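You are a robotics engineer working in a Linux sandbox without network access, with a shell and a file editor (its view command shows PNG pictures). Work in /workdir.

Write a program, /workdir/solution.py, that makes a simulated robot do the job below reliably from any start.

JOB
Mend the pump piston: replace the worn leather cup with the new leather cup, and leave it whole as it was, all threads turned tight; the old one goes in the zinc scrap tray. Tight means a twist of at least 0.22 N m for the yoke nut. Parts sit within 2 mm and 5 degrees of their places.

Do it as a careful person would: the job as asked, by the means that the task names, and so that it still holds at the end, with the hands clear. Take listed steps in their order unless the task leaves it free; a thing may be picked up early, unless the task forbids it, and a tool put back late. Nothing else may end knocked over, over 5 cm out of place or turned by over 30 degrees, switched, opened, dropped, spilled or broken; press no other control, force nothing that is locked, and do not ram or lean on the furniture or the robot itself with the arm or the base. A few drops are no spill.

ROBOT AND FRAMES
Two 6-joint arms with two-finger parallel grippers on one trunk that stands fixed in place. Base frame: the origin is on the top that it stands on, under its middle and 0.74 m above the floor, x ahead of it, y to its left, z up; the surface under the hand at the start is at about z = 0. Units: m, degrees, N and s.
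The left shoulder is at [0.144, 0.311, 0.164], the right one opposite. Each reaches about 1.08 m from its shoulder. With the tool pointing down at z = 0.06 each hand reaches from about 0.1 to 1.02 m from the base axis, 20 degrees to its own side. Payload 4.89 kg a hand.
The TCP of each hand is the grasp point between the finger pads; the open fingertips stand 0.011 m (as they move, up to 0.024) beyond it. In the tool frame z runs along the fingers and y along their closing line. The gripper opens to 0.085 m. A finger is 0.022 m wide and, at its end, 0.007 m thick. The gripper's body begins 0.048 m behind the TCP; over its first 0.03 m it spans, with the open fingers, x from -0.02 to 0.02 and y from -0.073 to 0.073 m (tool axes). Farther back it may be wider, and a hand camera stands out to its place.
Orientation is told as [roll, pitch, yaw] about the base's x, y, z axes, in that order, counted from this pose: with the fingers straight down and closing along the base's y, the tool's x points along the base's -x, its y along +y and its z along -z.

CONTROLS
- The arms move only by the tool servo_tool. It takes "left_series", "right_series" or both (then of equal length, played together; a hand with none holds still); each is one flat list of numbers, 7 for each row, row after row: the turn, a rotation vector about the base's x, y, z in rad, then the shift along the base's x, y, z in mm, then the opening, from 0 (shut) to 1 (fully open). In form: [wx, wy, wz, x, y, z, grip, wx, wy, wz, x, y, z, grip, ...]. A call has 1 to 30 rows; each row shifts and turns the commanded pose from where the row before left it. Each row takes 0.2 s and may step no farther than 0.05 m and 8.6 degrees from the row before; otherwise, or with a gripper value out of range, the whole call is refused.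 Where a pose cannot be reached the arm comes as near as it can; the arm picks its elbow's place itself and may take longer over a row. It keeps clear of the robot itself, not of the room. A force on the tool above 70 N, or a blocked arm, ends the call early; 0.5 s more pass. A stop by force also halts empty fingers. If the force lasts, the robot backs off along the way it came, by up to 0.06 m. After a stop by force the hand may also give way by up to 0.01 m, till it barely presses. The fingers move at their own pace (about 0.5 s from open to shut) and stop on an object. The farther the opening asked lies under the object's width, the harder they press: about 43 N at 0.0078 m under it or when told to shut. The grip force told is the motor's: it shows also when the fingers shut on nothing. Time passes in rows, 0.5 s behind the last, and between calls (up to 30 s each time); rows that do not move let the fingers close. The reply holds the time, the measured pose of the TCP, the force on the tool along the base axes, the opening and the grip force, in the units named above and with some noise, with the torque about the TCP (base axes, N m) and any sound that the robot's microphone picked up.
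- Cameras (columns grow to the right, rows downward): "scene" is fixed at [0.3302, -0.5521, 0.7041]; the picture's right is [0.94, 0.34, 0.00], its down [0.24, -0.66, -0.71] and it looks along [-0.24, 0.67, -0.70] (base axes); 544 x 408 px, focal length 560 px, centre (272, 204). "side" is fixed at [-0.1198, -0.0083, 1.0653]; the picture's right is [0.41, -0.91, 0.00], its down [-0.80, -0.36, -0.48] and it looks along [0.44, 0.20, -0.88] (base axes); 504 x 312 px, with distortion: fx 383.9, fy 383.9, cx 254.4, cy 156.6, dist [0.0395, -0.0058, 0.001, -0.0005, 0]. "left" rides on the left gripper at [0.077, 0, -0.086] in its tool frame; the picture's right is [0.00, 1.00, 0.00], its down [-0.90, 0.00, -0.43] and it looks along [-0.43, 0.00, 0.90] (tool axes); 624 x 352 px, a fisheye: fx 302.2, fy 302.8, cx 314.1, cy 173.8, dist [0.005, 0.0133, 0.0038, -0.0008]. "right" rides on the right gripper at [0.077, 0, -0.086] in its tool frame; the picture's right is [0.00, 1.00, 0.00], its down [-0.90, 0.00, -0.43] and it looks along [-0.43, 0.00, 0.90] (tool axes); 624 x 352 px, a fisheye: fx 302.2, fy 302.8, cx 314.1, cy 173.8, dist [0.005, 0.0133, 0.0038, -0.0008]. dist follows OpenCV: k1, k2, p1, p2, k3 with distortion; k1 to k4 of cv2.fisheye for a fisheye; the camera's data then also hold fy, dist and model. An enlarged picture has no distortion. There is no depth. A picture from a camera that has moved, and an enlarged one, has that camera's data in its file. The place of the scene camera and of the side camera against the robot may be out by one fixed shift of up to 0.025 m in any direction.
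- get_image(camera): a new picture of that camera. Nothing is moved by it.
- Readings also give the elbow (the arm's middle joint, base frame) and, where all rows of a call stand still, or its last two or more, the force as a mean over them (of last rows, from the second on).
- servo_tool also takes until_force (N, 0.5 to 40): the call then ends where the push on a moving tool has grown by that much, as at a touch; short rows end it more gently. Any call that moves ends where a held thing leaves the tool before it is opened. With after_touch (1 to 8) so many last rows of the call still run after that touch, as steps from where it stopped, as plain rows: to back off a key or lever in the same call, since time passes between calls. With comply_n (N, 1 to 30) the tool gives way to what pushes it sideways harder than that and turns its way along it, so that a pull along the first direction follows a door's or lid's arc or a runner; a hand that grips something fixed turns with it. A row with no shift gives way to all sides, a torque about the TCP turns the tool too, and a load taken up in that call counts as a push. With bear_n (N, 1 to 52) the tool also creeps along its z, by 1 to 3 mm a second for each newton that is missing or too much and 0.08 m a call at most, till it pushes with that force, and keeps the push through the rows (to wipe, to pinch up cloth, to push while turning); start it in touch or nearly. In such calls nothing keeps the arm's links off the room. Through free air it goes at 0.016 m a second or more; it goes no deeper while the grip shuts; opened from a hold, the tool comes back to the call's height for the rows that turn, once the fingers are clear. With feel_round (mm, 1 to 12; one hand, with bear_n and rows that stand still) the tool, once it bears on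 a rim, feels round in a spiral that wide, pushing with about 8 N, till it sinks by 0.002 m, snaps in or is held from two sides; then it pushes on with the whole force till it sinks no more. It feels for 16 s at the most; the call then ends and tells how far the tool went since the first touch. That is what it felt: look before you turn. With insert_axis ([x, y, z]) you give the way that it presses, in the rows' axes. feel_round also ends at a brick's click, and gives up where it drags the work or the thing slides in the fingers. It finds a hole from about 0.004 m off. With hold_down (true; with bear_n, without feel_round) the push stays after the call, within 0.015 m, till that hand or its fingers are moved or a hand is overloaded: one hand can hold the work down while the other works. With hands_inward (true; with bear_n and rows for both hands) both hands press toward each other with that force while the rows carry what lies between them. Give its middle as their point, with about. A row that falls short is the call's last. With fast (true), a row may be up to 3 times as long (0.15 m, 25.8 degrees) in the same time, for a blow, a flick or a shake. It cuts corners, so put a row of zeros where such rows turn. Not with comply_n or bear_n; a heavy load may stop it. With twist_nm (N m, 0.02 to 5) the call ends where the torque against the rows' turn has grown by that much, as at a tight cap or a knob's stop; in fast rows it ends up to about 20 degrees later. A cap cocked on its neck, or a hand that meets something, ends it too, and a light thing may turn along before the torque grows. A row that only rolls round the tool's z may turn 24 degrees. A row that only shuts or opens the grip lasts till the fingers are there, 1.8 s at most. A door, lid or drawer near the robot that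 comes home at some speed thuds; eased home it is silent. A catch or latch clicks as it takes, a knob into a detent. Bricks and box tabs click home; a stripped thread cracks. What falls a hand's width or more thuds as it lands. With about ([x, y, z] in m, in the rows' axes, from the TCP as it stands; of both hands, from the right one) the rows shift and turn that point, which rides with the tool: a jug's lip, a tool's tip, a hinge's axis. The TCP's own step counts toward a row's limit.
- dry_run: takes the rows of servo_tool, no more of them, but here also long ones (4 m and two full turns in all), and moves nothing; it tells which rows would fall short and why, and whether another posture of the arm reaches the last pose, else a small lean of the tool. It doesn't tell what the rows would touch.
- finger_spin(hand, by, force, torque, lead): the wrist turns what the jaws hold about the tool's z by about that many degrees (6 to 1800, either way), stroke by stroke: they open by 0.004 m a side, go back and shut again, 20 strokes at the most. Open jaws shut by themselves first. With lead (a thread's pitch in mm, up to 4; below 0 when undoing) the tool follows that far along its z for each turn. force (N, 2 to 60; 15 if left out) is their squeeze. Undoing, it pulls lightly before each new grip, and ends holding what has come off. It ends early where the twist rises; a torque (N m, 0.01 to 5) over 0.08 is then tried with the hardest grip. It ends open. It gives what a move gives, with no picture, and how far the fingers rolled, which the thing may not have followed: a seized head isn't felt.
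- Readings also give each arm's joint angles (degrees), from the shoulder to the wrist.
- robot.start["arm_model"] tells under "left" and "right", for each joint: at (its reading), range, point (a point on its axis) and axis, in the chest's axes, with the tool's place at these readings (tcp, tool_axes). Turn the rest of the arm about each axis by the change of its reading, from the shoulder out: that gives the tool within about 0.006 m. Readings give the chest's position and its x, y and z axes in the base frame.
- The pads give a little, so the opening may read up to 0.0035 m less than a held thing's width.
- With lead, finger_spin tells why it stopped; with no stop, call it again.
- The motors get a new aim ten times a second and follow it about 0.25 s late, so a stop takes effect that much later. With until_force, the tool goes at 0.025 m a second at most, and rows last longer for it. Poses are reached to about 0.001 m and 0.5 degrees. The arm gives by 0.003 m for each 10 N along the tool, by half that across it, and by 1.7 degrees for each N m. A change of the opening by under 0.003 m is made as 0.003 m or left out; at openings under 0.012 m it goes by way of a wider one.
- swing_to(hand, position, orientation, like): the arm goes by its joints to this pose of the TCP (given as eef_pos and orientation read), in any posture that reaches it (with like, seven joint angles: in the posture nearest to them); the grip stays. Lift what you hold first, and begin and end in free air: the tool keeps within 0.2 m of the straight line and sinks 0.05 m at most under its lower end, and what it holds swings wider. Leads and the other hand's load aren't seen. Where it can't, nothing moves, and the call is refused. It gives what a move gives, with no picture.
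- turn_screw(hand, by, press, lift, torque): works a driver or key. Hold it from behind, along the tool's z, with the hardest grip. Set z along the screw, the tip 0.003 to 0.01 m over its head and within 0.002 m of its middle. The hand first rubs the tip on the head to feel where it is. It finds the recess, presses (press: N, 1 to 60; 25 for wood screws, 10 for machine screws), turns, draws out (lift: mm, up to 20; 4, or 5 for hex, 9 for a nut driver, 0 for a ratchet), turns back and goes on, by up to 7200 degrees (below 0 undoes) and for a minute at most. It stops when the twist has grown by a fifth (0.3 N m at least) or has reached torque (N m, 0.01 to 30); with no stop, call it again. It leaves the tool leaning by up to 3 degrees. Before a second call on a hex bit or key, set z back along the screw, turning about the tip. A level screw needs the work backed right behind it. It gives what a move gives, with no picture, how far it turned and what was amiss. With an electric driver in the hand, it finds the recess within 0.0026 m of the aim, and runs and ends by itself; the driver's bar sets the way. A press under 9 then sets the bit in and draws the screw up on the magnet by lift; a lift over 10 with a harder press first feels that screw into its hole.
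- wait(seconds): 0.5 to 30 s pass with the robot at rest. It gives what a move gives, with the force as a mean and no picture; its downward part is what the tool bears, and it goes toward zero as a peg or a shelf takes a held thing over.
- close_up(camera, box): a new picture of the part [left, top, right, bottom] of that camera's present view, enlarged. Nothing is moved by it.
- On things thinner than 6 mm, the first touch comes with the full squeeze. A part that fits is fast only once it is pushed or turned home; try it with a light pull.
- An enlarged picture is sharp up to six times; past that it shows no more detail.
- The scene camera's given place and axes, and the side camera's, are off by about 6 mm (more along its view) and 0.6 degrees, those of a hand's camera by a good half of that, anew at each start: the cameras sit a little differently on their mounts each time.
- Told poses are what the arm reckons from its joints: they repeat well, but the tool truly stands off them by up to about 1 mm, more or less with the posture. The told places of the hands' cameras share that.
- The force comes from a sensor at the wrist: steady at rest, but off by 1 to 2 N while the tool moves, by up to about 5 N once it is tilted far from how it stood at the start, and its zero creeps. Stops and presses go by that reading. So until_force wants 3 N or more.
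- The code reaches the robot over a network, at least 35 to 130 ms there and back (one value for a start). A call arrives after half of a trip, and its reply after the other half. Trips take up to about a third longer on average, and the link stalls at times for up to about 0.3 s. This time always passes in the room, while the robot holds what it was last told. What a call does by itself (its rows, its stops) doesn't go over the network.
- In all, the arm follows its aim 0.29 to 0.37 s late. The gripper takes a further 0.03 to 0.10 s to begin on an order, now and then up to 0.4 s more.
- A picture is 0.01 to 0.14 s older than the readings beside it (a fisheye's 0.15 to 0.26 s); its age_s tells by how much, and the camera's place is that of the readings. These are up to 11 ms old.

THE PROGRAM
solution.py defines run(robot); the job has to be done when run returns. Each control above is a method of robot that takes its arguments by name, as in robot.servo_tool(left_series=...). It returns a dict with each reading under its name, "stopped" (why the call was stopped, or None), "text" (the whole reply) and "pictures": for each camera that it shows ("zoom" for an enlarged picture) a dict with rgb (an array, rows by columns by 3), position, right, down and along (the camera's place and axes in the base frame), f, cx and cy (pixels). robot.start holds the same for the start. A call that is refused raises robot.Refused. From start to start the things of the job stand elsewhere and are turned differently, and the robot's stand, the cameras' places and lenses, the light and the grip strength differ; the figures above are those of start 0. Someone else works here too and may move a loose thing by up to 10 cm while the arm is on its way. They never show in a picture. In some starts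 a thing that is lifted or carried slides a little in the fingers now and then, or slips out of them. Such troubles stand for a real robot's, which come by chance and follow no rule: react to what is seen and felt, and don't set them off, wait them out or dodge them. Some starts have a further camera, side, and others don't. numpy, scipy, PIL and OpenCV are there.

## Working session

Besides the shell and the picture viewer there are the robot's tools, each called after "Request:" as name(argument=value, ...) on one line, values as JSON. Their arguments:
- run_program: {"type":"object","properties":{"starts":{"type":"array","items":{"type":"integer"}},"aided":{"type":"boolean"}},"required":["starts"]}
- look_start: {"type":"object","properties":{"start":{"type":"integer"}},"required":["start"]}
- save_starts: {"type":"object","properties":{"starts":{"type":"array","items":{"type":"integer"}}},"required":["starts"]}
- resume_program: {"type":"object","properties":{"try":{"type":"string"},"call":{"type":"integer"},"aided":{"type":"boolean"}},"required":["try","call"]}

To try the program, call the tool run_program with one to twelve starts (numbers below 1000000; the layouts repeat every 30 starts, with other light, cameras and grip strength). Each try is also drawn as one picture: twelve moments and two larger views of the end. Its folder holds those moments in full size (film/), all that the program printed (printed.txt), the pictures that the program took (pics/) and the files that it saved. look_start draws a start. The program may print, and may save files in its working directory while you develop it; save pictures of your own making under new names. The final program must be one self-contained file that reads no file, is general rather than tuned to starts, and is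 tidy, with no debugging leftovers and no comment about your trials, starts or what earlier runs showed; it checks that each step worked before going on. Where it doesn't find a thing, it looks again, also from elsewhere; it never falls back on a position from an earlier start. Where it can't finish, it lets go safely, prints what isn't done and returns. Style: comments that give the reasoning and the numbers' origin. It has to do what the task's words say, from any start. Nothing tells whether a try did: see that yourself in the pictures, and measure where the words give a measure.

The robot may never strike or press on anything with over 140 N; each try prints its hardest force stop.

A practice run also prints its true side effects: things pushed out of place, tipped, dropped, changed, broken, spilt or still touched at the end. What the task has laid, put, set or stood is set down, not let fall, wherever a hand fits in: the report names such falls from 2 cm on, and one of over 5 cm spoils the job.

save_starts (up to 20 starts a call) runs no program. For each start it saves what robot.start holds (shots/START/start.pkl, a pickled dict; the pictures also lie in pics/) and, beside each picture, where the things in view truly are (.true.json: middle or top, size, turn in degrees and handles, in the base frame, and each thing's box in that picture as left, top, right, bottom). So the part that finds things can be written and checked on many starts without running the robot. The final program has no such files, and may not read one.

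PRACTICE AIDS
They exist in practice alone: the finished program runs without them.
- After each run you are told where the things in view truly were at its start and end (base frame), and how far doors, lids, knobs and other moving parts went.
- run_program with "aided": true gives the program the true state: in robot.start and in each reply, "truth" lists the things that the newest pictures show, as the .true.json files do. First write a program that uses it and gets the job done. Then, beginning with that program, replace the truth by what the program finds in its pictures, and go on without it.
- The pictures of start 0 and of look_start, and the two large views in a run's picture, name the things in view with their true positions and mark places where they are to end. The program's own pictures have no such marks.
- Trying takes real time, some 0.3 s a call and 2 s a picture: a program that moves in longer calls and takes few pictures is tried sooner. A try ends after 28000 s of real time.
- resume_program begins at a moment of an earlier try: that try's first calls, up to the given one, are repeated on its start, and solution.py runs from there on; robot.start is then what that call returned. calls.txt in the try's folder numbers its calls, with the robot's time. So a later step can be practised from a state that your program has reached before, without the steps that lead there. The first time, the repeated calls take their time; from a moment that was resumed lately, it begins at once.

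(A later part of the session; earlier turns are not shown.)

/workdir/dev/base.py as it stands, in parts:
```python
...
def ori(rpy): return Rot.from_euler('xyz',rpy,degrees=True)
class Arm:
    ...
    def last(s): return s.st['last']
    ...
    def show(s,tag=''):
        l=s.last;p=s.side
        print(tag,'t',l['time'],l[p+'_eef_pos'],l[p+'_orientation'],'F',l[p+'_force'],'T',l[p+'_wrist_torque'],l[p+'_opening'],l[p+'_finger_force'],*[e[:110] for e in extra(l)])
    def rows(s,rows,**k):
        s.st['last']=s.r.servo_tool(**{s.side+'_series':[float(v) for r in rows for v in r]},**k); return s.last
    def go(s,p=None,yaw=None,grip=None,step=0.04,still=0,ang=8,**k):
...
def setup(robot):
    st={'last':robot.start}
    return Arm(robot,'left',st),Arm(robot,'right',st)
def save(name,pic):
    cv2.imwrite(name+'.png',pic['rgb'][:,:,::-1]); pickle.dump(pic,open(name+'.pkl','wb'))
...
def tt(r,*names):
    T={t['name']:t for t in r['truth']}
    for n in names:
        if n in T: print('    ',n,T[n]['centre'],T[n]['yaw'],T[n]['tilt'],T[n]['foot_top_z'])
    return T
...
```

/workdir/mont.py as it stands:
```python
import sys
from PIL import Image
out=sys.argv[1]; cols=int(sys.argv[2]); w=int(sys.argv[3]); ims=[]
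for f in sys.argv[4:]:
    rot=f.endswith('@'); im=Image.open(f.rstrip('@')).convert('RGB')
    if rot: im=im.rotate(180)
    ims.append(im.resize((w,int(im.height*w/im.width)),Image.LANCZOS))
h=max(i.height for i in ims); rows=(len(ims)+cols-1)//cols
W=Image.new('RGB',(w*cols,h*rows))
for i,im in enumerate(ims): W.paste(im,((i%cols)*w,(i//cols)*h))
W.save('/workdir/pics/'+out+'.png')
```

View /workdir/pics/m1.png

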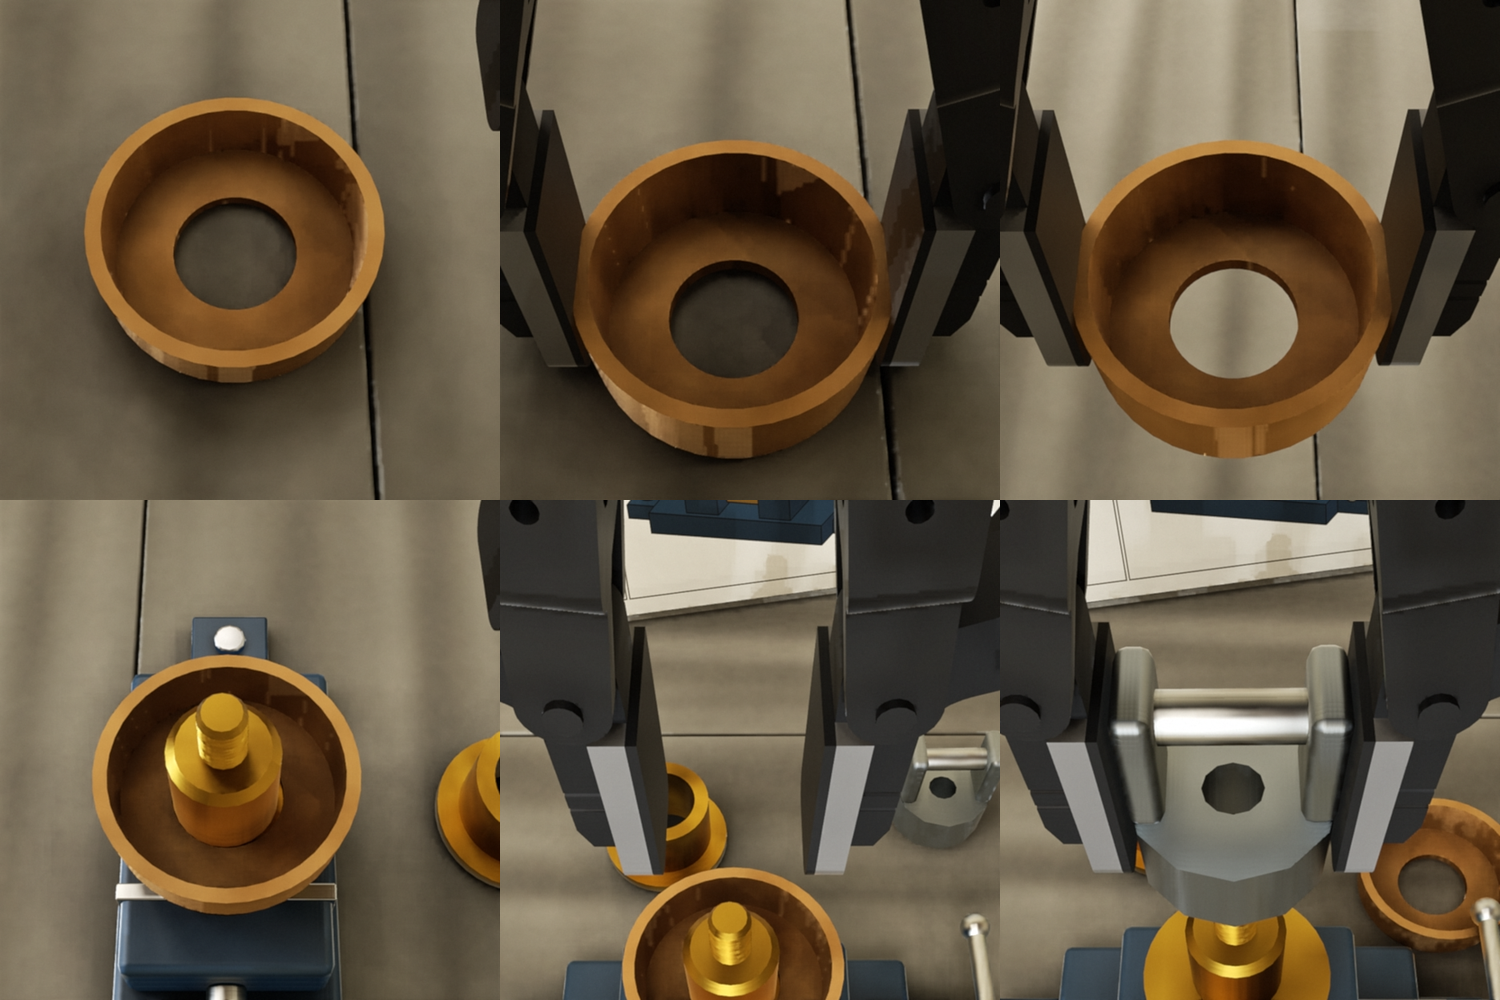

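```bash
cd /workdir; python3 - <<'E'
import pickle,numpy as np
p=pickle.load(open('runs/007_start4/cupon.pkl','rb'))
u,v=81,243
d=p['along']+p['right']*(u-p['cx'])/p['f']+p['down']*(v-p['cy'])/p['f']
print(p['position']+d*(0.002-p['position'][2])/d[2])
E
grep -n "spreader" runs/005_start4/printed.txt | tail -2
```

```text
[0.3587233 0.1193653 0.002    ]
68:     spreader ring [0.4, 0.13, 0.014] -90.0 0 [0.0, 0.028]
73:     spreader ring [0.4, 0.13, 0.014] -90.0 0 [0.0, 0.028]
```

```bash
cd /workdir; cat >> dev/base.py <<'E'
def snap(robot,A,tag,box=None):
    r=robot.get_image(camera=A.side) if box is None else robot.close_up(camera=A.side,box=box)
    pic=dict(r['pictures'][A.side if box is None else 'zoom'])
    pic['tcp']=A.pos; pic['rpy']=A.rpy; pic['truth']=r.get('truth'); pic['keys']=list(r)
    save(tag,pic)
E
cat > dev/e7.py <<'E'
def run(robot):
    L,R=setup(robot)
    T=tt(robot.start); c=np.array(T['yoke nut']['centre'][:2])
    print({k:v for k,v in robot.start['pictures']['right'].items() if k in('f','fy','cx','cy','dist')},robot.start['pictures']['right']['rgb'].shape)
    L.z(0.5); L.go([0.5,0.293,0.55],0); L.show('L')
    R.z(0.38); R.go([0.3,0.05,0.38],0,still=2); R.show()
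    R.rows([[0,np.radians(20)/3,0,0,0,0,1]]*3+[[0]*6+[1]]*2); R.rot=ori([0,20,0]); R.show(); snap(robot,R,'sv0')
    R.rows([[0,0,0,0,-40,0,1]]*4+[[0]*6+[1]]*2); R.p=R.p+[0,-0.16,0]; snap(robot,R,'sv1')
    i=0
    for z,yaw,dx in ((0.22,0,0),(0.155,0,0),(0.155,90,0),(0.155,180,0),(0.22,180,0),(0.17,-90,0)):
        R.go([c[0]+dx,c[1],z],yaw,still=2,ang=8 if abs(z-R.p[2])>1e-6 else 23); print(np.round((R.pos-R.p)*1000,1),R.rpy,R.last['time'])
        snap(robot,R,f'cal{i}',[232,80,392,240] if z>0.2 else [222,110,402,290]); i+=1
E
cat dev/base.py dev/e7.py > solution.py
```

```text
(no output)
```

Request:
run_program(starts=[0,6,7,9,12,18], aided=true)

```text
start 0: the program crashed; ended at 10 s after 9 calls; force stops 0; side effects: none; picture: runs/008_start0/film.png
truly, at the start (base frame, m): new leather cup middle [0.08, 0.118, 0.009], turned 179.0 degrees; spreader ring middle [0.2, 0.15, 0.076], turned -90.0 degrees; yoke nut middle [0.2, 0.15, 0.11], turned -90.0 degrees; worn leather cup middle [0.2, 0.15, 0.067], turned -90.0 degrees; scrap top [0.2, -0.1, 0.004], turned -90.0 degrees; tool box lid middle [0.519, 0.6, 0.167], turned to -0.0 degrees (shut 0.0, open 105.0); leaflet middle [0.41, 0.151, 0.133], turned -90.0 degrees; tool box middle [0.52, 0.6, 0.062], turned -92.0 degrees; pipe wrench middle [0.33, 0.62, 0.015], turned -84.0 degrees; oil can middle [0.42, -0.21, 0.093], turned -75.0 degrees; zinc scrap tray middle [0.2, -0.1, 0.011], turned -90.0 degrees
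truly, at the end (base frame, m): new leather cup middle [0.08, 0.118, 0.009], turned 179.0 degrees; spreader ring middle [0.2, 0.15, 0.076], turned -90.0 degrees; yoke nut middle [0.2, 0.15, 0.11], turned -90.0 degrees; worn leather cup middle [0.2, 0.15, 0.067], turned -90.0 degrees; scrap top [0.2, -0.1, 0.004], turned -90.0 degrees; oil can middle [0.42, -0.21, 0.093], turned -75.0 degrees; zinc scrap tray middle [0.2, -0.1, 0.011], turned -90.0 degrees; leaflet middle [0.41, 0.151, 0.133], turned -90.0 degrees
truly, parts that move: tool box lid turns from 0 (shut) to 105 (open) degrees: -0 at the start, -0 to -0 on the way, -0 at the end
{'f': 302.2, 'cx': 314.1, 'cy': 173.8, 'fy': 302.8, 'dist': array([ 0.005 ,  0.0133,  0.0038, -0.0008])} (352, 624, 3)
L t 3.6 [0.4989, 0.2926, 0.5489] [0.1, 0.0, 0.0] F [-0.2, 0.1, 0.5] T [-0.03, -0.03, 0.0] 0.0852 0.0
 t 6.2 [0.3004, 0.0494, 0.3804] [0.0, 0.0, 0.0] F [0.2, 0.0, 0.4] T [-0.01, 0.03, 0.02] 0.0852 0.1
 t 7.9 [0.3002, 0.0502, 0.3805] [0.2, 20.0, 0.0] F [-0.2, 1.0, -1.9] T [-0.15, 0.06, 0.07] 0.0852 0.1
Traceback (most recent call last):
  File "solution.py", line 72, in run
    R.go([c[0]+dx,c[1],z],yaw,still=2,ang=8 if abs(z-R.p[2])>1e-6 else 23); print(np.round((R.pos-R.p)*1000,1),R.rpy,R.last['time'])
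    ~~~~^^^^^^^^^^^^^^^^^^^^^^^^^^^^^^^^^^^^^^^^^^^^^^^^^^^^^^^^^^^^^^^^^^
  File "solution.py", line 34, in go
    s.rows(rows[:30],**k); rows=rows[30:]
    ~~~~~~^^^^^^^^^^^^^^^
  File "solution.py", line 22, in rows
    s.st['last']=s.r.servo_tool(**{s.side+'_series':[float(v) for r in rows for v in r]},**k); return s.last
                 ~~~~~~~~~~~~~~^^^^^^^^^^^^^^^^^^^^^^^^^^^^^^^^^^^^^^^^^^^^^^^^^^^^^^^^^^^^^^
Refused: row 1 steps farther than a row can; nothing moved

start 6: the program crashed; ended at 11 s after 9 calls; force stops 0; side effects: none; picture: runs/008_start6/film.png
truly, at the start (base frame, m): new leather cup middle [0.206, 0.169, 0.009], turned -110.0 degrees; spreader ring middle [0.3, 0.0, 0.076], turned -90.0 degrees; yoke nut middle [0.3, 0.0, 0.11], turned -90.0 degrees; worn leather cup middle [0.3, 0.0, 0.067], turned -90.0 degrees; scrap top [0.3, -0.25, 0.004], turned -90.0 degrees; tool box lid middle [0.619, 0.45, 0.167], turned to -0.0 degrees (shut 0.0, open 105.0); oil can middle [0.52, -0.36, 0.093], turned -75.0 degrees; leaflet middle [0.613, -0.013, 0.133], turned -91.0 degrees; tool box middle [0.62, 0.45, 0.062], turned -92.0 degrees; pipe wrench middle [0.43, 0.47, 0.015], turned -84.0 degrees; zinc scrap tray middle [0.3, -0.25, 0.011], turned -90.0 degrees; wood varnish tin middle [0.46, -0.57, 0.059], turned -90.0 degrees
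truly, at the end (base frame, m): new leather cup middle [0.206, 0.169, 0.009], turned -110.0 degrees; spreader ring middle [0.3, 0.0, 0.076], turned -90.0 degrees; yoke nut middle [0.3, 0.0, 0.11], turned -90.0 degrees; worn leather cup middle [0.3, 0.0, 0.067], turned -90.0 degrees; scrap top [0.3, -0.25, 0.004], turned -90.0 degrees; zinc scrap tray middle [0.3, -0.25, 0.011], turned -90.0 degrees; tool box lid middle [0.619, 0.45, 0.167], turned to -0.0 degrees (shut 0.0, open 105.0); leaflet middle [0.613, -0.013, 0.133], turned -91.0 degrees
truly, parts that move: tool box lid turns from 0 (shut) to 105 (open) degrees: -0 at the start, -0 to -0 on the way, -0 at the end
{'f': 302.2, 'cx': 314.1, 'cy': 173.8, 'fy': 302.8, 'dist': array([ 0.005 ,  0.0133,  0.0038, -0.0008])} (352, 624, 3)
L t 3.1 [0.4996, 0.2928, 0.5501] [-0.1, -0.2, 0.0] F [0.7, -0.8, -0.4] T [0.12, 0.06, 0.0] 0.0853 0.0
 t 7.3 [0.2995, 0.05, 0.3801] [0.0, 0.0, 0.0] F [0.4, -0.6, -0.2] T [0.1, 0.05, -0.01] 0.0853 0.1
 t 9.1 [0.2997, 0.0503, 0.3798] [0.1, 19.9, 0.1] F [0.6, -0.3, 0.4] T [0.05, 0.06, 0.0] 0.0853 0.0
Traceback (most recent call last):
  File "solution.py", line 72, in run
    R.go([c[0]+dx,c[1],z],yaw,still=2,ang=8 if abs(z-R.p[2])>1e-6 else 23); print(np.round((R.pos-R.p)*1000,1),R.rpy,R.last['time'])
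    ~~~~^^^^^^^^^^^^^^^^^^^^^^^^^^^^^^^^^^^^^^^^^^^^^^^^^^^^^^^^^^^^^^^^^^
  File "solution.py", line 34, in go
    s.rows(rows[:30],**k); rows=rows[30:]
    ~~~~~~^^^^^^^^^^^^^^^
  File "solution.py", line 22, in rows
    s.st['last']=s.r.servo_tool(**{s.side+'_series':[float(v) for r in rows for v in r]},**k); return s.last
                 ~~~~~~~~~~~~~~^^^^^^^^^^^^^^^^^^^^^^^^^^^^^^^^^^^^^^^^^^^^^^^^^^^^^^^^^^^^^^
Refused: row 1 steps farther than a row can; nothing moved

start 7: the program crashed; ended at 11 s after 9 calls; force stops 0; side effects: none; picture: runs/008_start7/film.png
truly, at the start (base frame, m): new leather cup middle [0.197, 0.35, 0.009], turned -146.0 degrees; spreader ring middle [0.2, 0.1, 0.076], turned -90.0 degrees; yoke nut middle [0.2, 0.1, 0.11], turned -90.0 degrees; worn leather cup middle [0.2, 0.1, 0.067], turned -90.0 degrees; scrap top [0.2, -0.15, 0.004], turned -90.0 degrees; tool box lid middle [0.519, 0.55, 0.167], turned to -0.0 degrees (shut 0.0, open 105.0); leaflet middle [0.487, 0.086, 0.133], turned -82.0 degrees; tool box middle [0.52, 0.55, 0.062], turned -92.0 degrees; pipe wrench middle [0.33, 0.57, 0.015], turned -84.0 degrees; oil can middle [0.42, -0.26, 0.093], turned -75.0 degrees
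truly, at the end (base frame, m): new leather cup middle [0.197, 0.35, 0.009], turned -146.0 degrees; spreader ring middle [0.2, 0.1, 0.076], turned -90.0 degrees; yoke nut middle [0.2, 0.1, 0.11], turned -90.0 degrees; worn leather cup middle [0.2, 0.1, 0.067], turned -90.0 degrees; scrap top [0.2, -0.15, 0.004], turned -90.0 degrees; zinc scrap tray middle [0.2, -0.15, 0.011], turned -90.0 degrees; oil can middle [0.42, -0.26, 0.093], turned -75.0 degrees; leaflet middle [0.487, 0.086, 0.133], turned -82.0 degrees
truly, parts that move: tool box lid turns from 0 (shut) to 105 (open) degrees: -0 at the start, -0 to -0 on the way, -0 at the end
{'f': 302.2, 'cx': 314.1, 'cy': 173.8, 'fy': 302.8, 'dist': array([ 0.005 ,  0.0133,  0.0038, -0.0008])} (352, 624, 3)
L t 3.7 [0.5001, 0.2928, 0.5501] [0.1, -0.1, 0.0] F [-0.5, 0.4, 0.5] T [-0.06, -0.06, 0.0] 0.0852 0.0
 t 7.4 [0.3, 0.0496, 0.3797] [0.0, 0.0, 0.0] F [0.1, 0.0, 0.8] T [0.01, 0.01, 0.0] 0.0852 0.1
 t 9.1 [0.3, 0.0496, 0.3799] [-0.2, 20.0, 0.0] F [-0.4, 0.1, -0.2] T [0.0, -0.05, -0.01] 0.0852 0.1
Traceback (most recent call last):
  File "solution.py", line 72, in run
    R.go([c[0]+dx,c[1],z],yaw,still=2,ang=8 if abs(z-R.p[2])>1e-6 else 23); print(np.round((R.pos-R.p)*1000,1),R.rpy,R.last['time'])
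    ~~~~^^^^^^^^^^^^^^^^^^^^^^^^^^^^^^^^^^^^^^^^^^^^^^^^^^^^^^^^^^^^^^^^^^
  File "solution.py", line 34, in go
    s.rows(rows[:30],**k); rows=rows[30:]
    ~~~~~~^^^^^^^^^^^^^^^
  File "solution.py", line 22, in rows
    s.st['last']=s.r.servo_tool(**{s.side+'_series':[float(v) for r in rows for v in r]},**k); return s.last
                 ~~~~~~~~~~~~~~^^^^^^^^^^^^^^^^^^^^^^^^^^^^^^^^^^^^^^^^^^^^^^^^^^^^^^^^^^^^^^
Refused: row 1 steps farther than a row can; nothing moved

start 9: the program crashed; ended at 10 s after 9 calls; force stops 0; side effects: none; picture: runs/008_start9/film.png
truly, at the start (base frame, m): new leather cup middle [0.098, 0.107, 0.009], turned -24.0 degrees; spreader ring middle [0.3, 0.05, 0.076], turned -90.0 degrees; yoke nut middle [0.3, 0.05, 0.11], turned -90.0 degrees; worn leather cup middle [0.3, 0.05, 0.067], turned -90.0 degrees; scrap top [0.3, -0.2, 0.004], turned -90.0 degrees; tool box lid middle [0.619, 0.5, 0.167], turned to -0.0 degrees (shut 0.0, open 105.0); oil can middle [0.52, -0.31, 0.093], turned -75.0 degrees; leaflet middle [0.555, 0.038, 0.133], turned -83.0 degrees; tool box middle [0.62, 0.5, 0.062], turned -92.0 degrees; pipe wrench middle [0.43, 0.52, 0.015], turned -84.0 degrees; zinc scrap tray middle [0.3, -0.2, 0.011], turned -90.0 degrees
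truly, at the end (base frame, m): new leather cup middle [0.098, 0.107, 0.009], turned -24.0 degrees; spreader ring middle [0.3, 0.05, 0.076], turned -90.0 degrees; yoke nut middle [0.3, 0.05, 0.11], turned -90.0 degrees; worn leather cup middle [0.3, 0.05, 0.067], turned -90.0 degrees; scrap top [0.3, -0.2, 0.004], turned -90.0 degrees; zinc scrap tray middle [0.3, -0.2, 0.011], turned -90.0 degrees; leaflet middle [0.555, 0.038, 0.133], turned -83.0 degrees
truly, parts that move: tool box lid turns from 0 (shut) to 105 (open) degrees: -0 at the start, -0 to -0 on the way, -0 at the end
{'f': 302.2, 'cx': 314.1, 'cy': 173.8, 'fy': 302.8, 'dist': array([ 0.005 ,  0.0133,  0.0038, -0.0008])} (352, 624, 3)
L t 2.7 [0.4996, 0.2934, 0.5509] [-0.2, -0.2, 0.0] F [0.3, 0.0, -0.1] T [0.02, 0.04, -0.01] 0.0853 0.1
 t 6.4 [0.2996, 0.0505, 0.3802] [0.0, 0.0, 0.0] F [-0.3, -0.6, 0.5] T [0.08, -0.05, -0.02] 0.0853 0.0
 t 8.1 [0.3, 0.0501, 0.3806] [0.3, 20.0, 0.1] F [-0.2, -0.7, 0.7] T [0.06, -0.03, -0.04] 0.0853 0.0
Traceback (most recent call last):
  File "solution.py", line 72, in run
    R.go([c[0]+dx,c[1],z],yaw,still=2,ang=8 if abs(z-R.p[2])>1e-6 else 23); print(np.round((R.pos-R.p)*1000,1),R.rpy,R.last['time'])
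    ~~~~^^^^^^^^^^^^^^^^^^^^^^^^^^^^^^^^^^^^^^^^^^^^^^^^^^^^^^^^^^^^^^^^^^
  File "solution.py", line 34, in go
    s.rows(rows[:30],**k); rows=rows[30:]
    ~~~~~~^^^^^^^^^^^^^^^
  File "solution.py", line 22, in rows
    s.st['last']=s.r.servo_tool(**{s.side+'_series':[float(v) for r in rows for v in r]},**k); return s.last
                 ~~~~~~~~~~~~~~^^^^^^^^^^^^^^^^^^^^^^^^^^^^^^^^^^^^^^^^^^^^^^^^^^^^^^^^^^^^^^
Refused: row 1 steps farther than a row can; nothing moved

start 12: the program crashed; ended at 11 s after 9 calls; force stops 0; side effects: none; picture: runs/008_start12/film.png
truly, at the start (base frame, m): new leather cup middle [0.068, 0.13, 0.009], turned 60.0 degrees; spreader ring middle [0.2, 0.0, 0.076], turned -90.0 degrees; yoke nut middle [0.2, 0.0, 0.11], turned -90.0 degrees; worn leather cup middle [0.2, 0.0, 0.067], turned -90.0 degrees; scrap top [0.2, -0.25, 0.004], turned -90.0 degrees; leaflet middle [0.419, -0.019, 0.133], turned -97.0 degrees; tool box lid middle [0.519, 0.45, 0.167], turned to -0.0 degrees (shut 0.0, open 105.0); oil can middle [0.42, -0.36, 0.093], turned -75.0 degrees; tool box middle [0.52, 0.45, 0.062], turned -92.0 degrees
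truly, at the end (base frame, m): new leather cup middle [0.068, 0.13, 0.009], turned 60.0 degrees; spreader ring middle [0.2, 0.0, 0.076], turned -90.0 degrees; yoke nut middle [0.2, 0.0, 0.11], turned -90.0 degrees; worn leather cup middle [0.2, 0.0, 0.067], turned -90.0 degrees; scrap top [0.2, -0.25, 0.004], turned -90.0 degrees; leaflet middle [0.419, -0.019, 0.133], turned -97.0 degrees; zinc scrap tray middle [0.2, -0.25, 0.011], turned -90.0 degrees; tool box lid middle [0.519, 0.45, 0.167], turned to -0.0 degrees (shut 0.0, open 105.0)
truly, parts that move: tool box lid turns from 0 (shut) to 105 (open) degrees: -0 at the start, -0 to -0 on the way, -0 at the end
{'f': 302.2, 'cx': 314.1, 'cy': 173.8, 'fy': 302.8, 'dist': array([ 0.005 ,  0.0133,  0.0038, -0.0008])} (352, 624, 3)
L t 3.4 [0.5004, 0.2936, 0.5498] [-0.2, -0.1, 0.1] F [0.6, -0.5, 0.2] T [0.07, 0.07, 0.0] 0.0851 0.2
 t 7.4 [0.2992, 0.0494, 0.3805] [0.0, 0.0, 0.2] F [0.6, 0.1, -0.1] T [-0.01, 0.06, 0.01] 0.0851 0.1
 t 9.2 [0.2997, 0.0503, 0.3801] [0.0, 19.8, -0.1] F [-1.5, -0.5, 0.3] T [0.08, -0.23, -0.05] 0.0851 0.0
Traceback (most recent call last):
  File "solution.py", line 72, in run
    R.go([c[0]+dx,c[1],z],yaw,still=2,ang=8 if abs(z-R.p[2])>1e-6 else 23); print(np.round((R.pos-R.p)*1000,1),R.rpy,R.last['time'])
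    ~~~~^^^^^^^^^^^^^^^^^^^^^^^^^^^^^^^^^^^^^^^^^^^^^^^^^^^^^^^^^^^^^^^^^^
  File "solution.py", line 34, in go
    s.rows(rows[:30],**k); rows=rows[30:]
    ~~~~~~^^^^^^^^^^^^^^^
  File "solution.py", line 22, in rows
    s.st['last']=s.r.servo_tool(**{s.side+'_series':[float(v) for r in rows for v in r]},**k); return s.last
                 ~~~~~~~~~~~~~~^^^^^^^^^^^^^^^^^^^^^^^^^^^^^^^^^^^^^^^^^^^^^^^^^^^^^^^^^^^^^^
Refused: row 1 steps farther than a row can; nothing moved

start 18: the program crashed; ended at 13 s after 9 calls; force stops 0; side effects: none; picture: runs/008_start18/film.png
truly, at the start (base frame, m): new leather cup middle [0.093, 0.05, 0.009], turned 86.0 degrees; spreader ring middle [0.2, -0.05, 0.076], turned -90.0 degrees; yoke nut middle [0.2, -0.05, 0.11], turned -90.0 degrees; worn leather cup middle [0.2, -0.05, 0.067], turned -90.0 degrees; scrap top [0.2, -0.3, 0.004], turned -90.0 degrees; leaflet middle [0.452, -0.054, 0.133], turned -106.0 degrees; oil can middle [0.42, -0.41, 0.093], turned -75.0 degrees; wood varnish tin middle [0.36, -0.62, 0.059], turned -90.0 degrees; wooden mallet middle [0.59, -0.5, 0.03], turned -86.0 degrees
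truly, at the end (base frame, m): new leather cup middle [0.093, 0.05, 0.009], turned 86.0 degrees; spreader ring middle [0.2, -0.05, 0.076], turned -90.0 degrees; yoke nut middle [0.2, -0.05, 0.11], turned -90.0 degrees; worn leather cup middle [0.2, -0.05, 0.067], turned -90.0 degrees; scrap top [0.2, -0.3, 0.004], turned -90.0 degrees; leaflet middle [0.452, -0.054, 0.133], turned -106.0 degrees; tool box lid middle [0.519, 0.4, 0.167], turned to -0.0 degrees (shut 0.0, open 105.0); zinc scrap tray middle [0.2, -0.3, 0.011], turned -90.0 degrees
truly, parts that move: tool box lid turns from 0 (shut) to 105 (open) degrees: -0 at the start, -0 to -0 on the way, -0 at the end
{'f': 302.2, 'cx': 314.1, 'cy': 173.8, 'fy': 302.8, 'dist': array([ 0.005 ,  0.0133,  0.0038, -0.0008])} (352, 624, 3)
L t 4.0 [0.4996, 0.2931, 0.5507] [-0.2, 0.0, 0.0] F [-0.9, 0.1, -1.0] T [0.02, -0.14, 0.0] 0.0853 0.1
 t 8.8 [0.2999, 0.0498, 0.3798] [0.0, 0.0, 0.1] F [0.0, -0.5, 0.7] T [0.07, -0.01, 0.01] 0.0853 0.1
 t 10.5 [0.3, 0.05, 0.3801] [-0.2, 20.0, -0.1] F [-0.5, -1.8, -1.0] T [0.26, -0.03, -0.05] 0.0853 0.0
Traceback (most recent call last):
  File "solution.py", line 72, in run
    R.go([c[0]+dx,c[1],z],yaw,still=2,ang=8 if abs(z-R.p[2])>1e-6 else 23); print(np.round((R.pos-R.p)*1000,1),R.rpy,R.last['time'])
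    ~~~~^^^^^^^^^^^^^^^^^^^^^^^^^^^^^^^^^^^^^^^^^^^^^^^^^^^^^^^^^^^^^^^^^^
  File "solution.py", line 34, in go
    s.rows(rows[:30],**k); rows=rows[30:]
    ~~~~~~^^^^^^^^^^^^^^^
  File "solution.py", line 22, in rows
    s.st['last']=s.r.servo_tool(**{s.side+'_series':[float(v) for r in rows for v in r]},**k); return s.last
                 ~~~~~~~~~~~~~~^^^^^^^^^^^^^^^^^^^^^^^^^^^^^^^^^^^^^^^^^^^^^^^^^^^^^^^^^^^^^^
Refused: row 1 steps farther than a row can; nothing moved
```

```bash
cd /workdir; ls runs; python3 mont.py m1 3 624 runs/00[89]*/sv0.png runs/01[0-3]*/sv0.png runs/00[89]*/sv1.png runs/01[0-3]*/sv1.png
```

```text
002_start7
003_start4
004_start4
005_start4
006_start7
007_start4
008_start0
008_start12
008_start18
008_start6
008_start7
008_start9Traceback (most recent call last):
  File "/workdir/mont.py", line 5, in <module>
    rot=f.endswith('@'); im=Image.open(f.rstrip('@')).convert('RGB')
                            ~~~~~~~~~~^^^^^^^^^^^^^^^
    fp = builtins.open(filename, "rb")
FileNotFoundError: [Errno 2] No such file or directory: 'runs/01[0-3]*/sv0.png'
```

View /workdir/pics/m1.png

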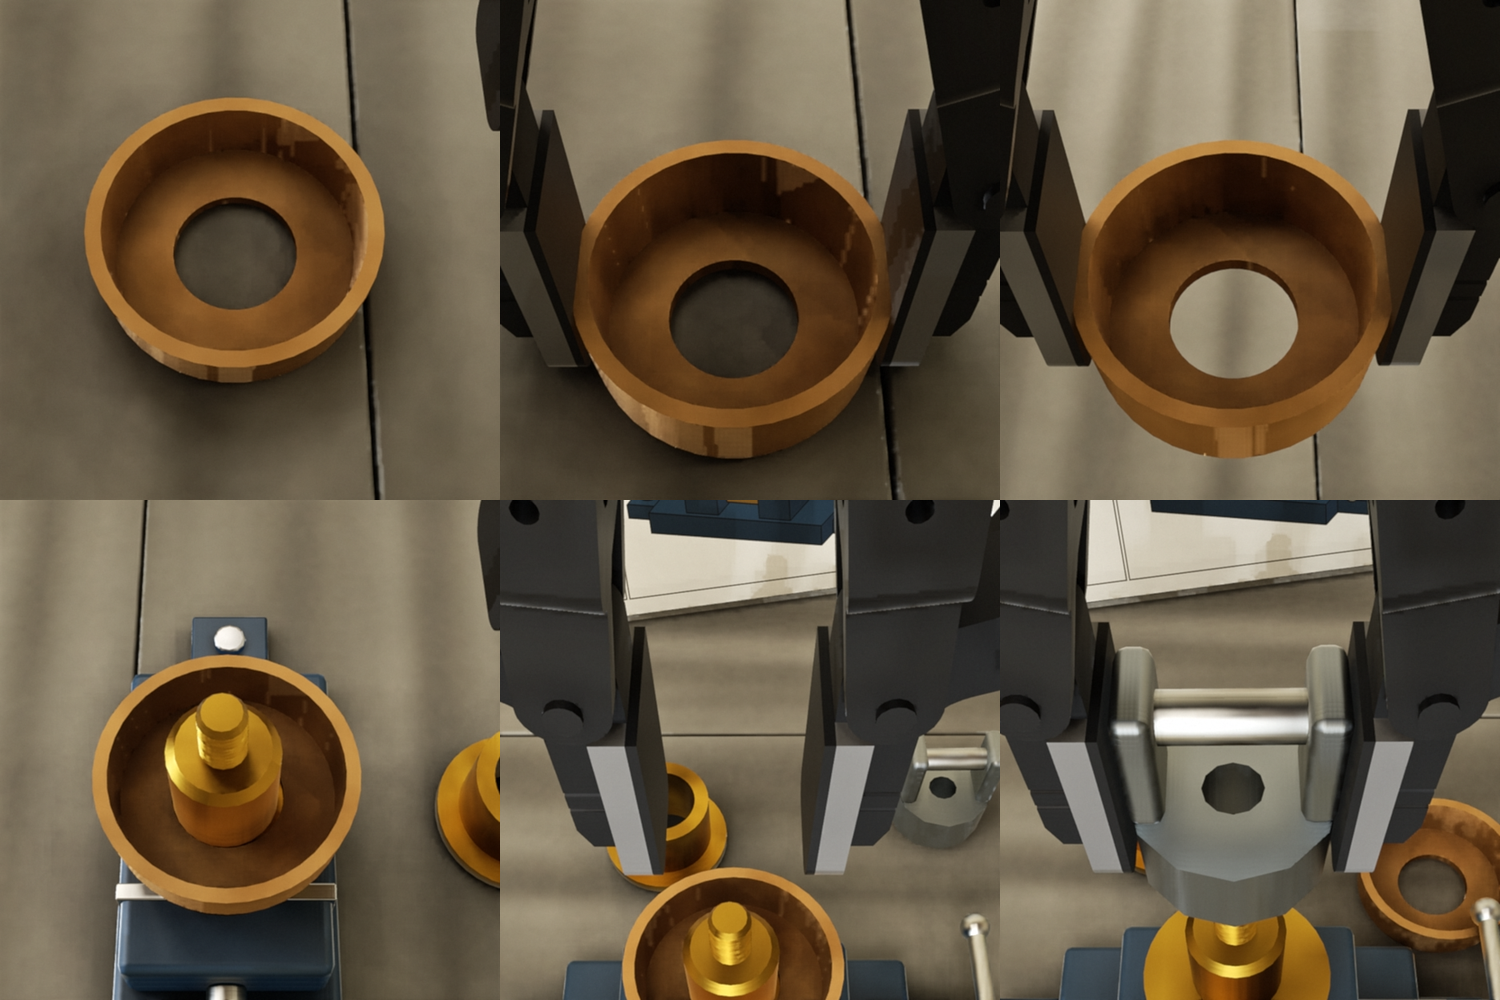

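```bash
cd /workdir; cat >> dev/base.py <<'E'
import builtins
def print(*a,**k):
    with open('log.txt','a') as f: builtins.print(*a,file=f,**k)
E
sed -i 's/    i=0$/    i=0; R.rows([[0,-np.radians(20)\/3,0,0,0,0,1]]*3); R.rot=ori([0,0,0]); R.go([*c,0.36])/' dev/e7.py; cat dev/base.py dev/e7.py > solution.py
```

```text
(no output)
```

Request:
run_program(starts=[6,9,18], aided=true)

```text
start 6: the program ran to its end; ended at 33 s after 23 calls; force stops 0; side effects: none; picture: runs/009_start6/film.png
truly, at the start (base frame, m): new leather cup middle [0.206, 0.169, 0.009], turned -110.0 degrees; spreader ring middle [0.3, 0.0, 0.076], turned -90.0 degrees; yoke nut middle [0.3, 0.0, 0.11], turned -90.0 degrees; worn leather cup middle [0.3, 0.0, 0.067], turned -90.0 degrees; scrap top [0.3, -0.25, 0.004], turned -90.0 degrees; tool box lid middle [0.619, 0.45, 0.167], turned to -0.0 degrees (shut 0.0, open 105.0); oil can middle [0.52, -0.36, 0.093], turned -75.0 degrees; leaflet middle [0.613, -0.013, 0.133], turned -91.0 degrees; tool box middle [0.62, 0.45, 0.062], turned -92.0 degrees; pipe wrench middle [0.43, 0.47, 0.015], turned -84.0 degrees; zinc scrap tray middle [0.3, -0.25, 0.011], turned -90.0 degrees; wood varnish tin middle [0.46, -0.57, 0.059], turned -90.0 degrees
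truly, at the end (base frame, m): new leather cup middle [0.206, 0.169, 0.009], turned -110.0 degrees; spreader ring middle [0.3, 0.0, 0.076], turned -90.0 degrees; yoke nut middle [0.3, 0.0, 0.11], turned -90.0 degrees; worn leather cup middle [0.3, 0.0, 0.067], turned -90.0 degrees; scrap top [0.3, -0.25, 0.004], turned -90.0 degrees; zinc scrap tray middle [0.3, -0.25, 0.011], turned -90.0 degrees; leaflet middle [0.613, -0.013, 0.133], turned -91.0 degrees; tool box lid middle [0.619, 0.45, 0.167], turned to -0.0 degrees (shut 0.0, open 105.0)
truly, parts that move: tool box lid turns from 0 (shut) to 105 (open) degrees: -0 at the start, -0 to -0 on the way, -0 at the end

start 9: the program ran to its end; ended at 31 s after 23 calls; force stops 0; side effects: none; picture: runs/009_start9/film.png
truly, at the start (base frame, m): new leather cup middle [0.098, 0.107, 0.009], turned -24.0 degrees; spreader ring middle [0.3, 0.05, 0.076], turned -90.0 degrees; yoke nut middle [0.3, 0.05, 0.11], turned -90.0 degrees; worn leather cup middle [0.3, 0.05, 0.067], turned -90.0 degrees; scrap top [0.3, -0.2, 0.004], turned -90.0 degrees; tool box lid middle [0.619, 0.5, 0.167], turned to -0.0 degrees (shut 0.0, open 105.0); oil can middle [0.52, -0.31, 0.093], turned -75.0 degrees; leaflet middle [0.555, 0.038, 0.133], turned -83.0 degrees; tool box middle [0.62, 0.5, 0.062], turned -92.0 degrees; pipe wrench middle [0.43, 0.52, 0.015], turned -84.0 degrees; zinc scrap tray middle [0.3, -0.2, 0.011], turned -90.0 degrees
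truly, at the end (base frame, m): new leather cup middle [0.098, 0.107, 0.009], turned -24.0 degrees; spreader ring middle [0.3, 0.05, 0.076], turned -90.0 degrees; yoke nut middle [0.3, 0.05, 0.11], turned -90.0 degrees; worn leather cup middle [0.3, 0.05, 0.067], turned -90.0 degrees; scrap top [0.3, -0.2, 0.004], turned -90.0 degrees; leaflet middle [0.555, 0.038, 0.133], turned -83.0 degrees; zinc scrap tray middle [0.3, -0.2, 0.011], turned -90.0 degrees
truly, parts that move: tool box lid turns from 0 (shut) to 105 (open) degrees: -0 at the start, -0 to -0 on the way, -0 at the end

start 18: the program ran to its end; ended at 34 s after 23 calls; force stops 0; side effects: none; picture: runs/009_start18/film.png
truly, at the start (base frame, m): new leather cup middle [0.093, 0.05, 0.009], turned 86.0 degrees; spreader ring middle [0.2, -0.05, 0.076], turned -90.0 degrees; yoke nut middle [0.2, -0.05, 0.11], turned -90.0 degrees; worn leather cup middle [0.2, -0.05, 0.067], turned -90.0 degrees; scrap top [0.2, -0.3, 0.004], turned -90.0 degrees; leaflet middle [0.452, -0.054, 0.133], turned -106.0 degrees; oil can middle [0.42, -0.41, 0.093], turned -75.0 degrees; wood varnish tin middle [0.36, -0.62, 0.059], turned -90.0 degrees; wooden mallet middle [0.59, -0.5, 0.03], turned -86.0 degrees
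truly, at the end (base frame, m): new leather cup middle [0.093, 0.05, 0.009], turned 86.0 degrees; spreader ring middle [0.2, -0.05, 0.076], turned -90.0 degrees; yoke nut middle [0.2, -0.05, 0.11], turned -90.0 degrees; worn leather cup middle [0.2, -0.05, 0.067], turned -90.0 degrees; scrap top [0.2, -0.3, 0.004], turned -90.0 degrees; leaflet middle [0.452, -0.054, 0.133], turned -106.0 degrees; zinc scrap tray middle [0.2, -0.3, 0.011], turned -90.0 degrees; tool box lid middle [0.519, 0.4, 0.167], turned to -0.0 degrees (shut 0.0, open 105.0)
truly, parts that move: tool box lid turns from 0 (shut) to 105 (open) degrees: -0 at the start, -0 to -0 on the way, -0 at the end
```

```bash
cd /workdir; tail -6 runs/009_start6/log.txt; python3 mont.py m2 3 624 runs/008*/sv0.png; python3 mont.py m3 6 312 runs/009*/cal?.png
```

```text
[-0.7  0.1 -0.2] [0.  0.  0.1] 16.2
[-0.2  0.4  0. ] [-0.1  0.   0.1] 17.9
[-0.2  0.4 -0.1] [ 0.1  0.  90. ] 20.1
[-0.2  0.4 -0.2] [ 1.000e-01 -1.000e-01  1.799e+02] 22.2
[-0.1  0.6 -0.4] [ 1.000e-01 -1.000e-01  1.798e+02] 23.9
[ 0.2  0.3 -1.5] [ -0.1  -0.1 -90. ] 32.8
```

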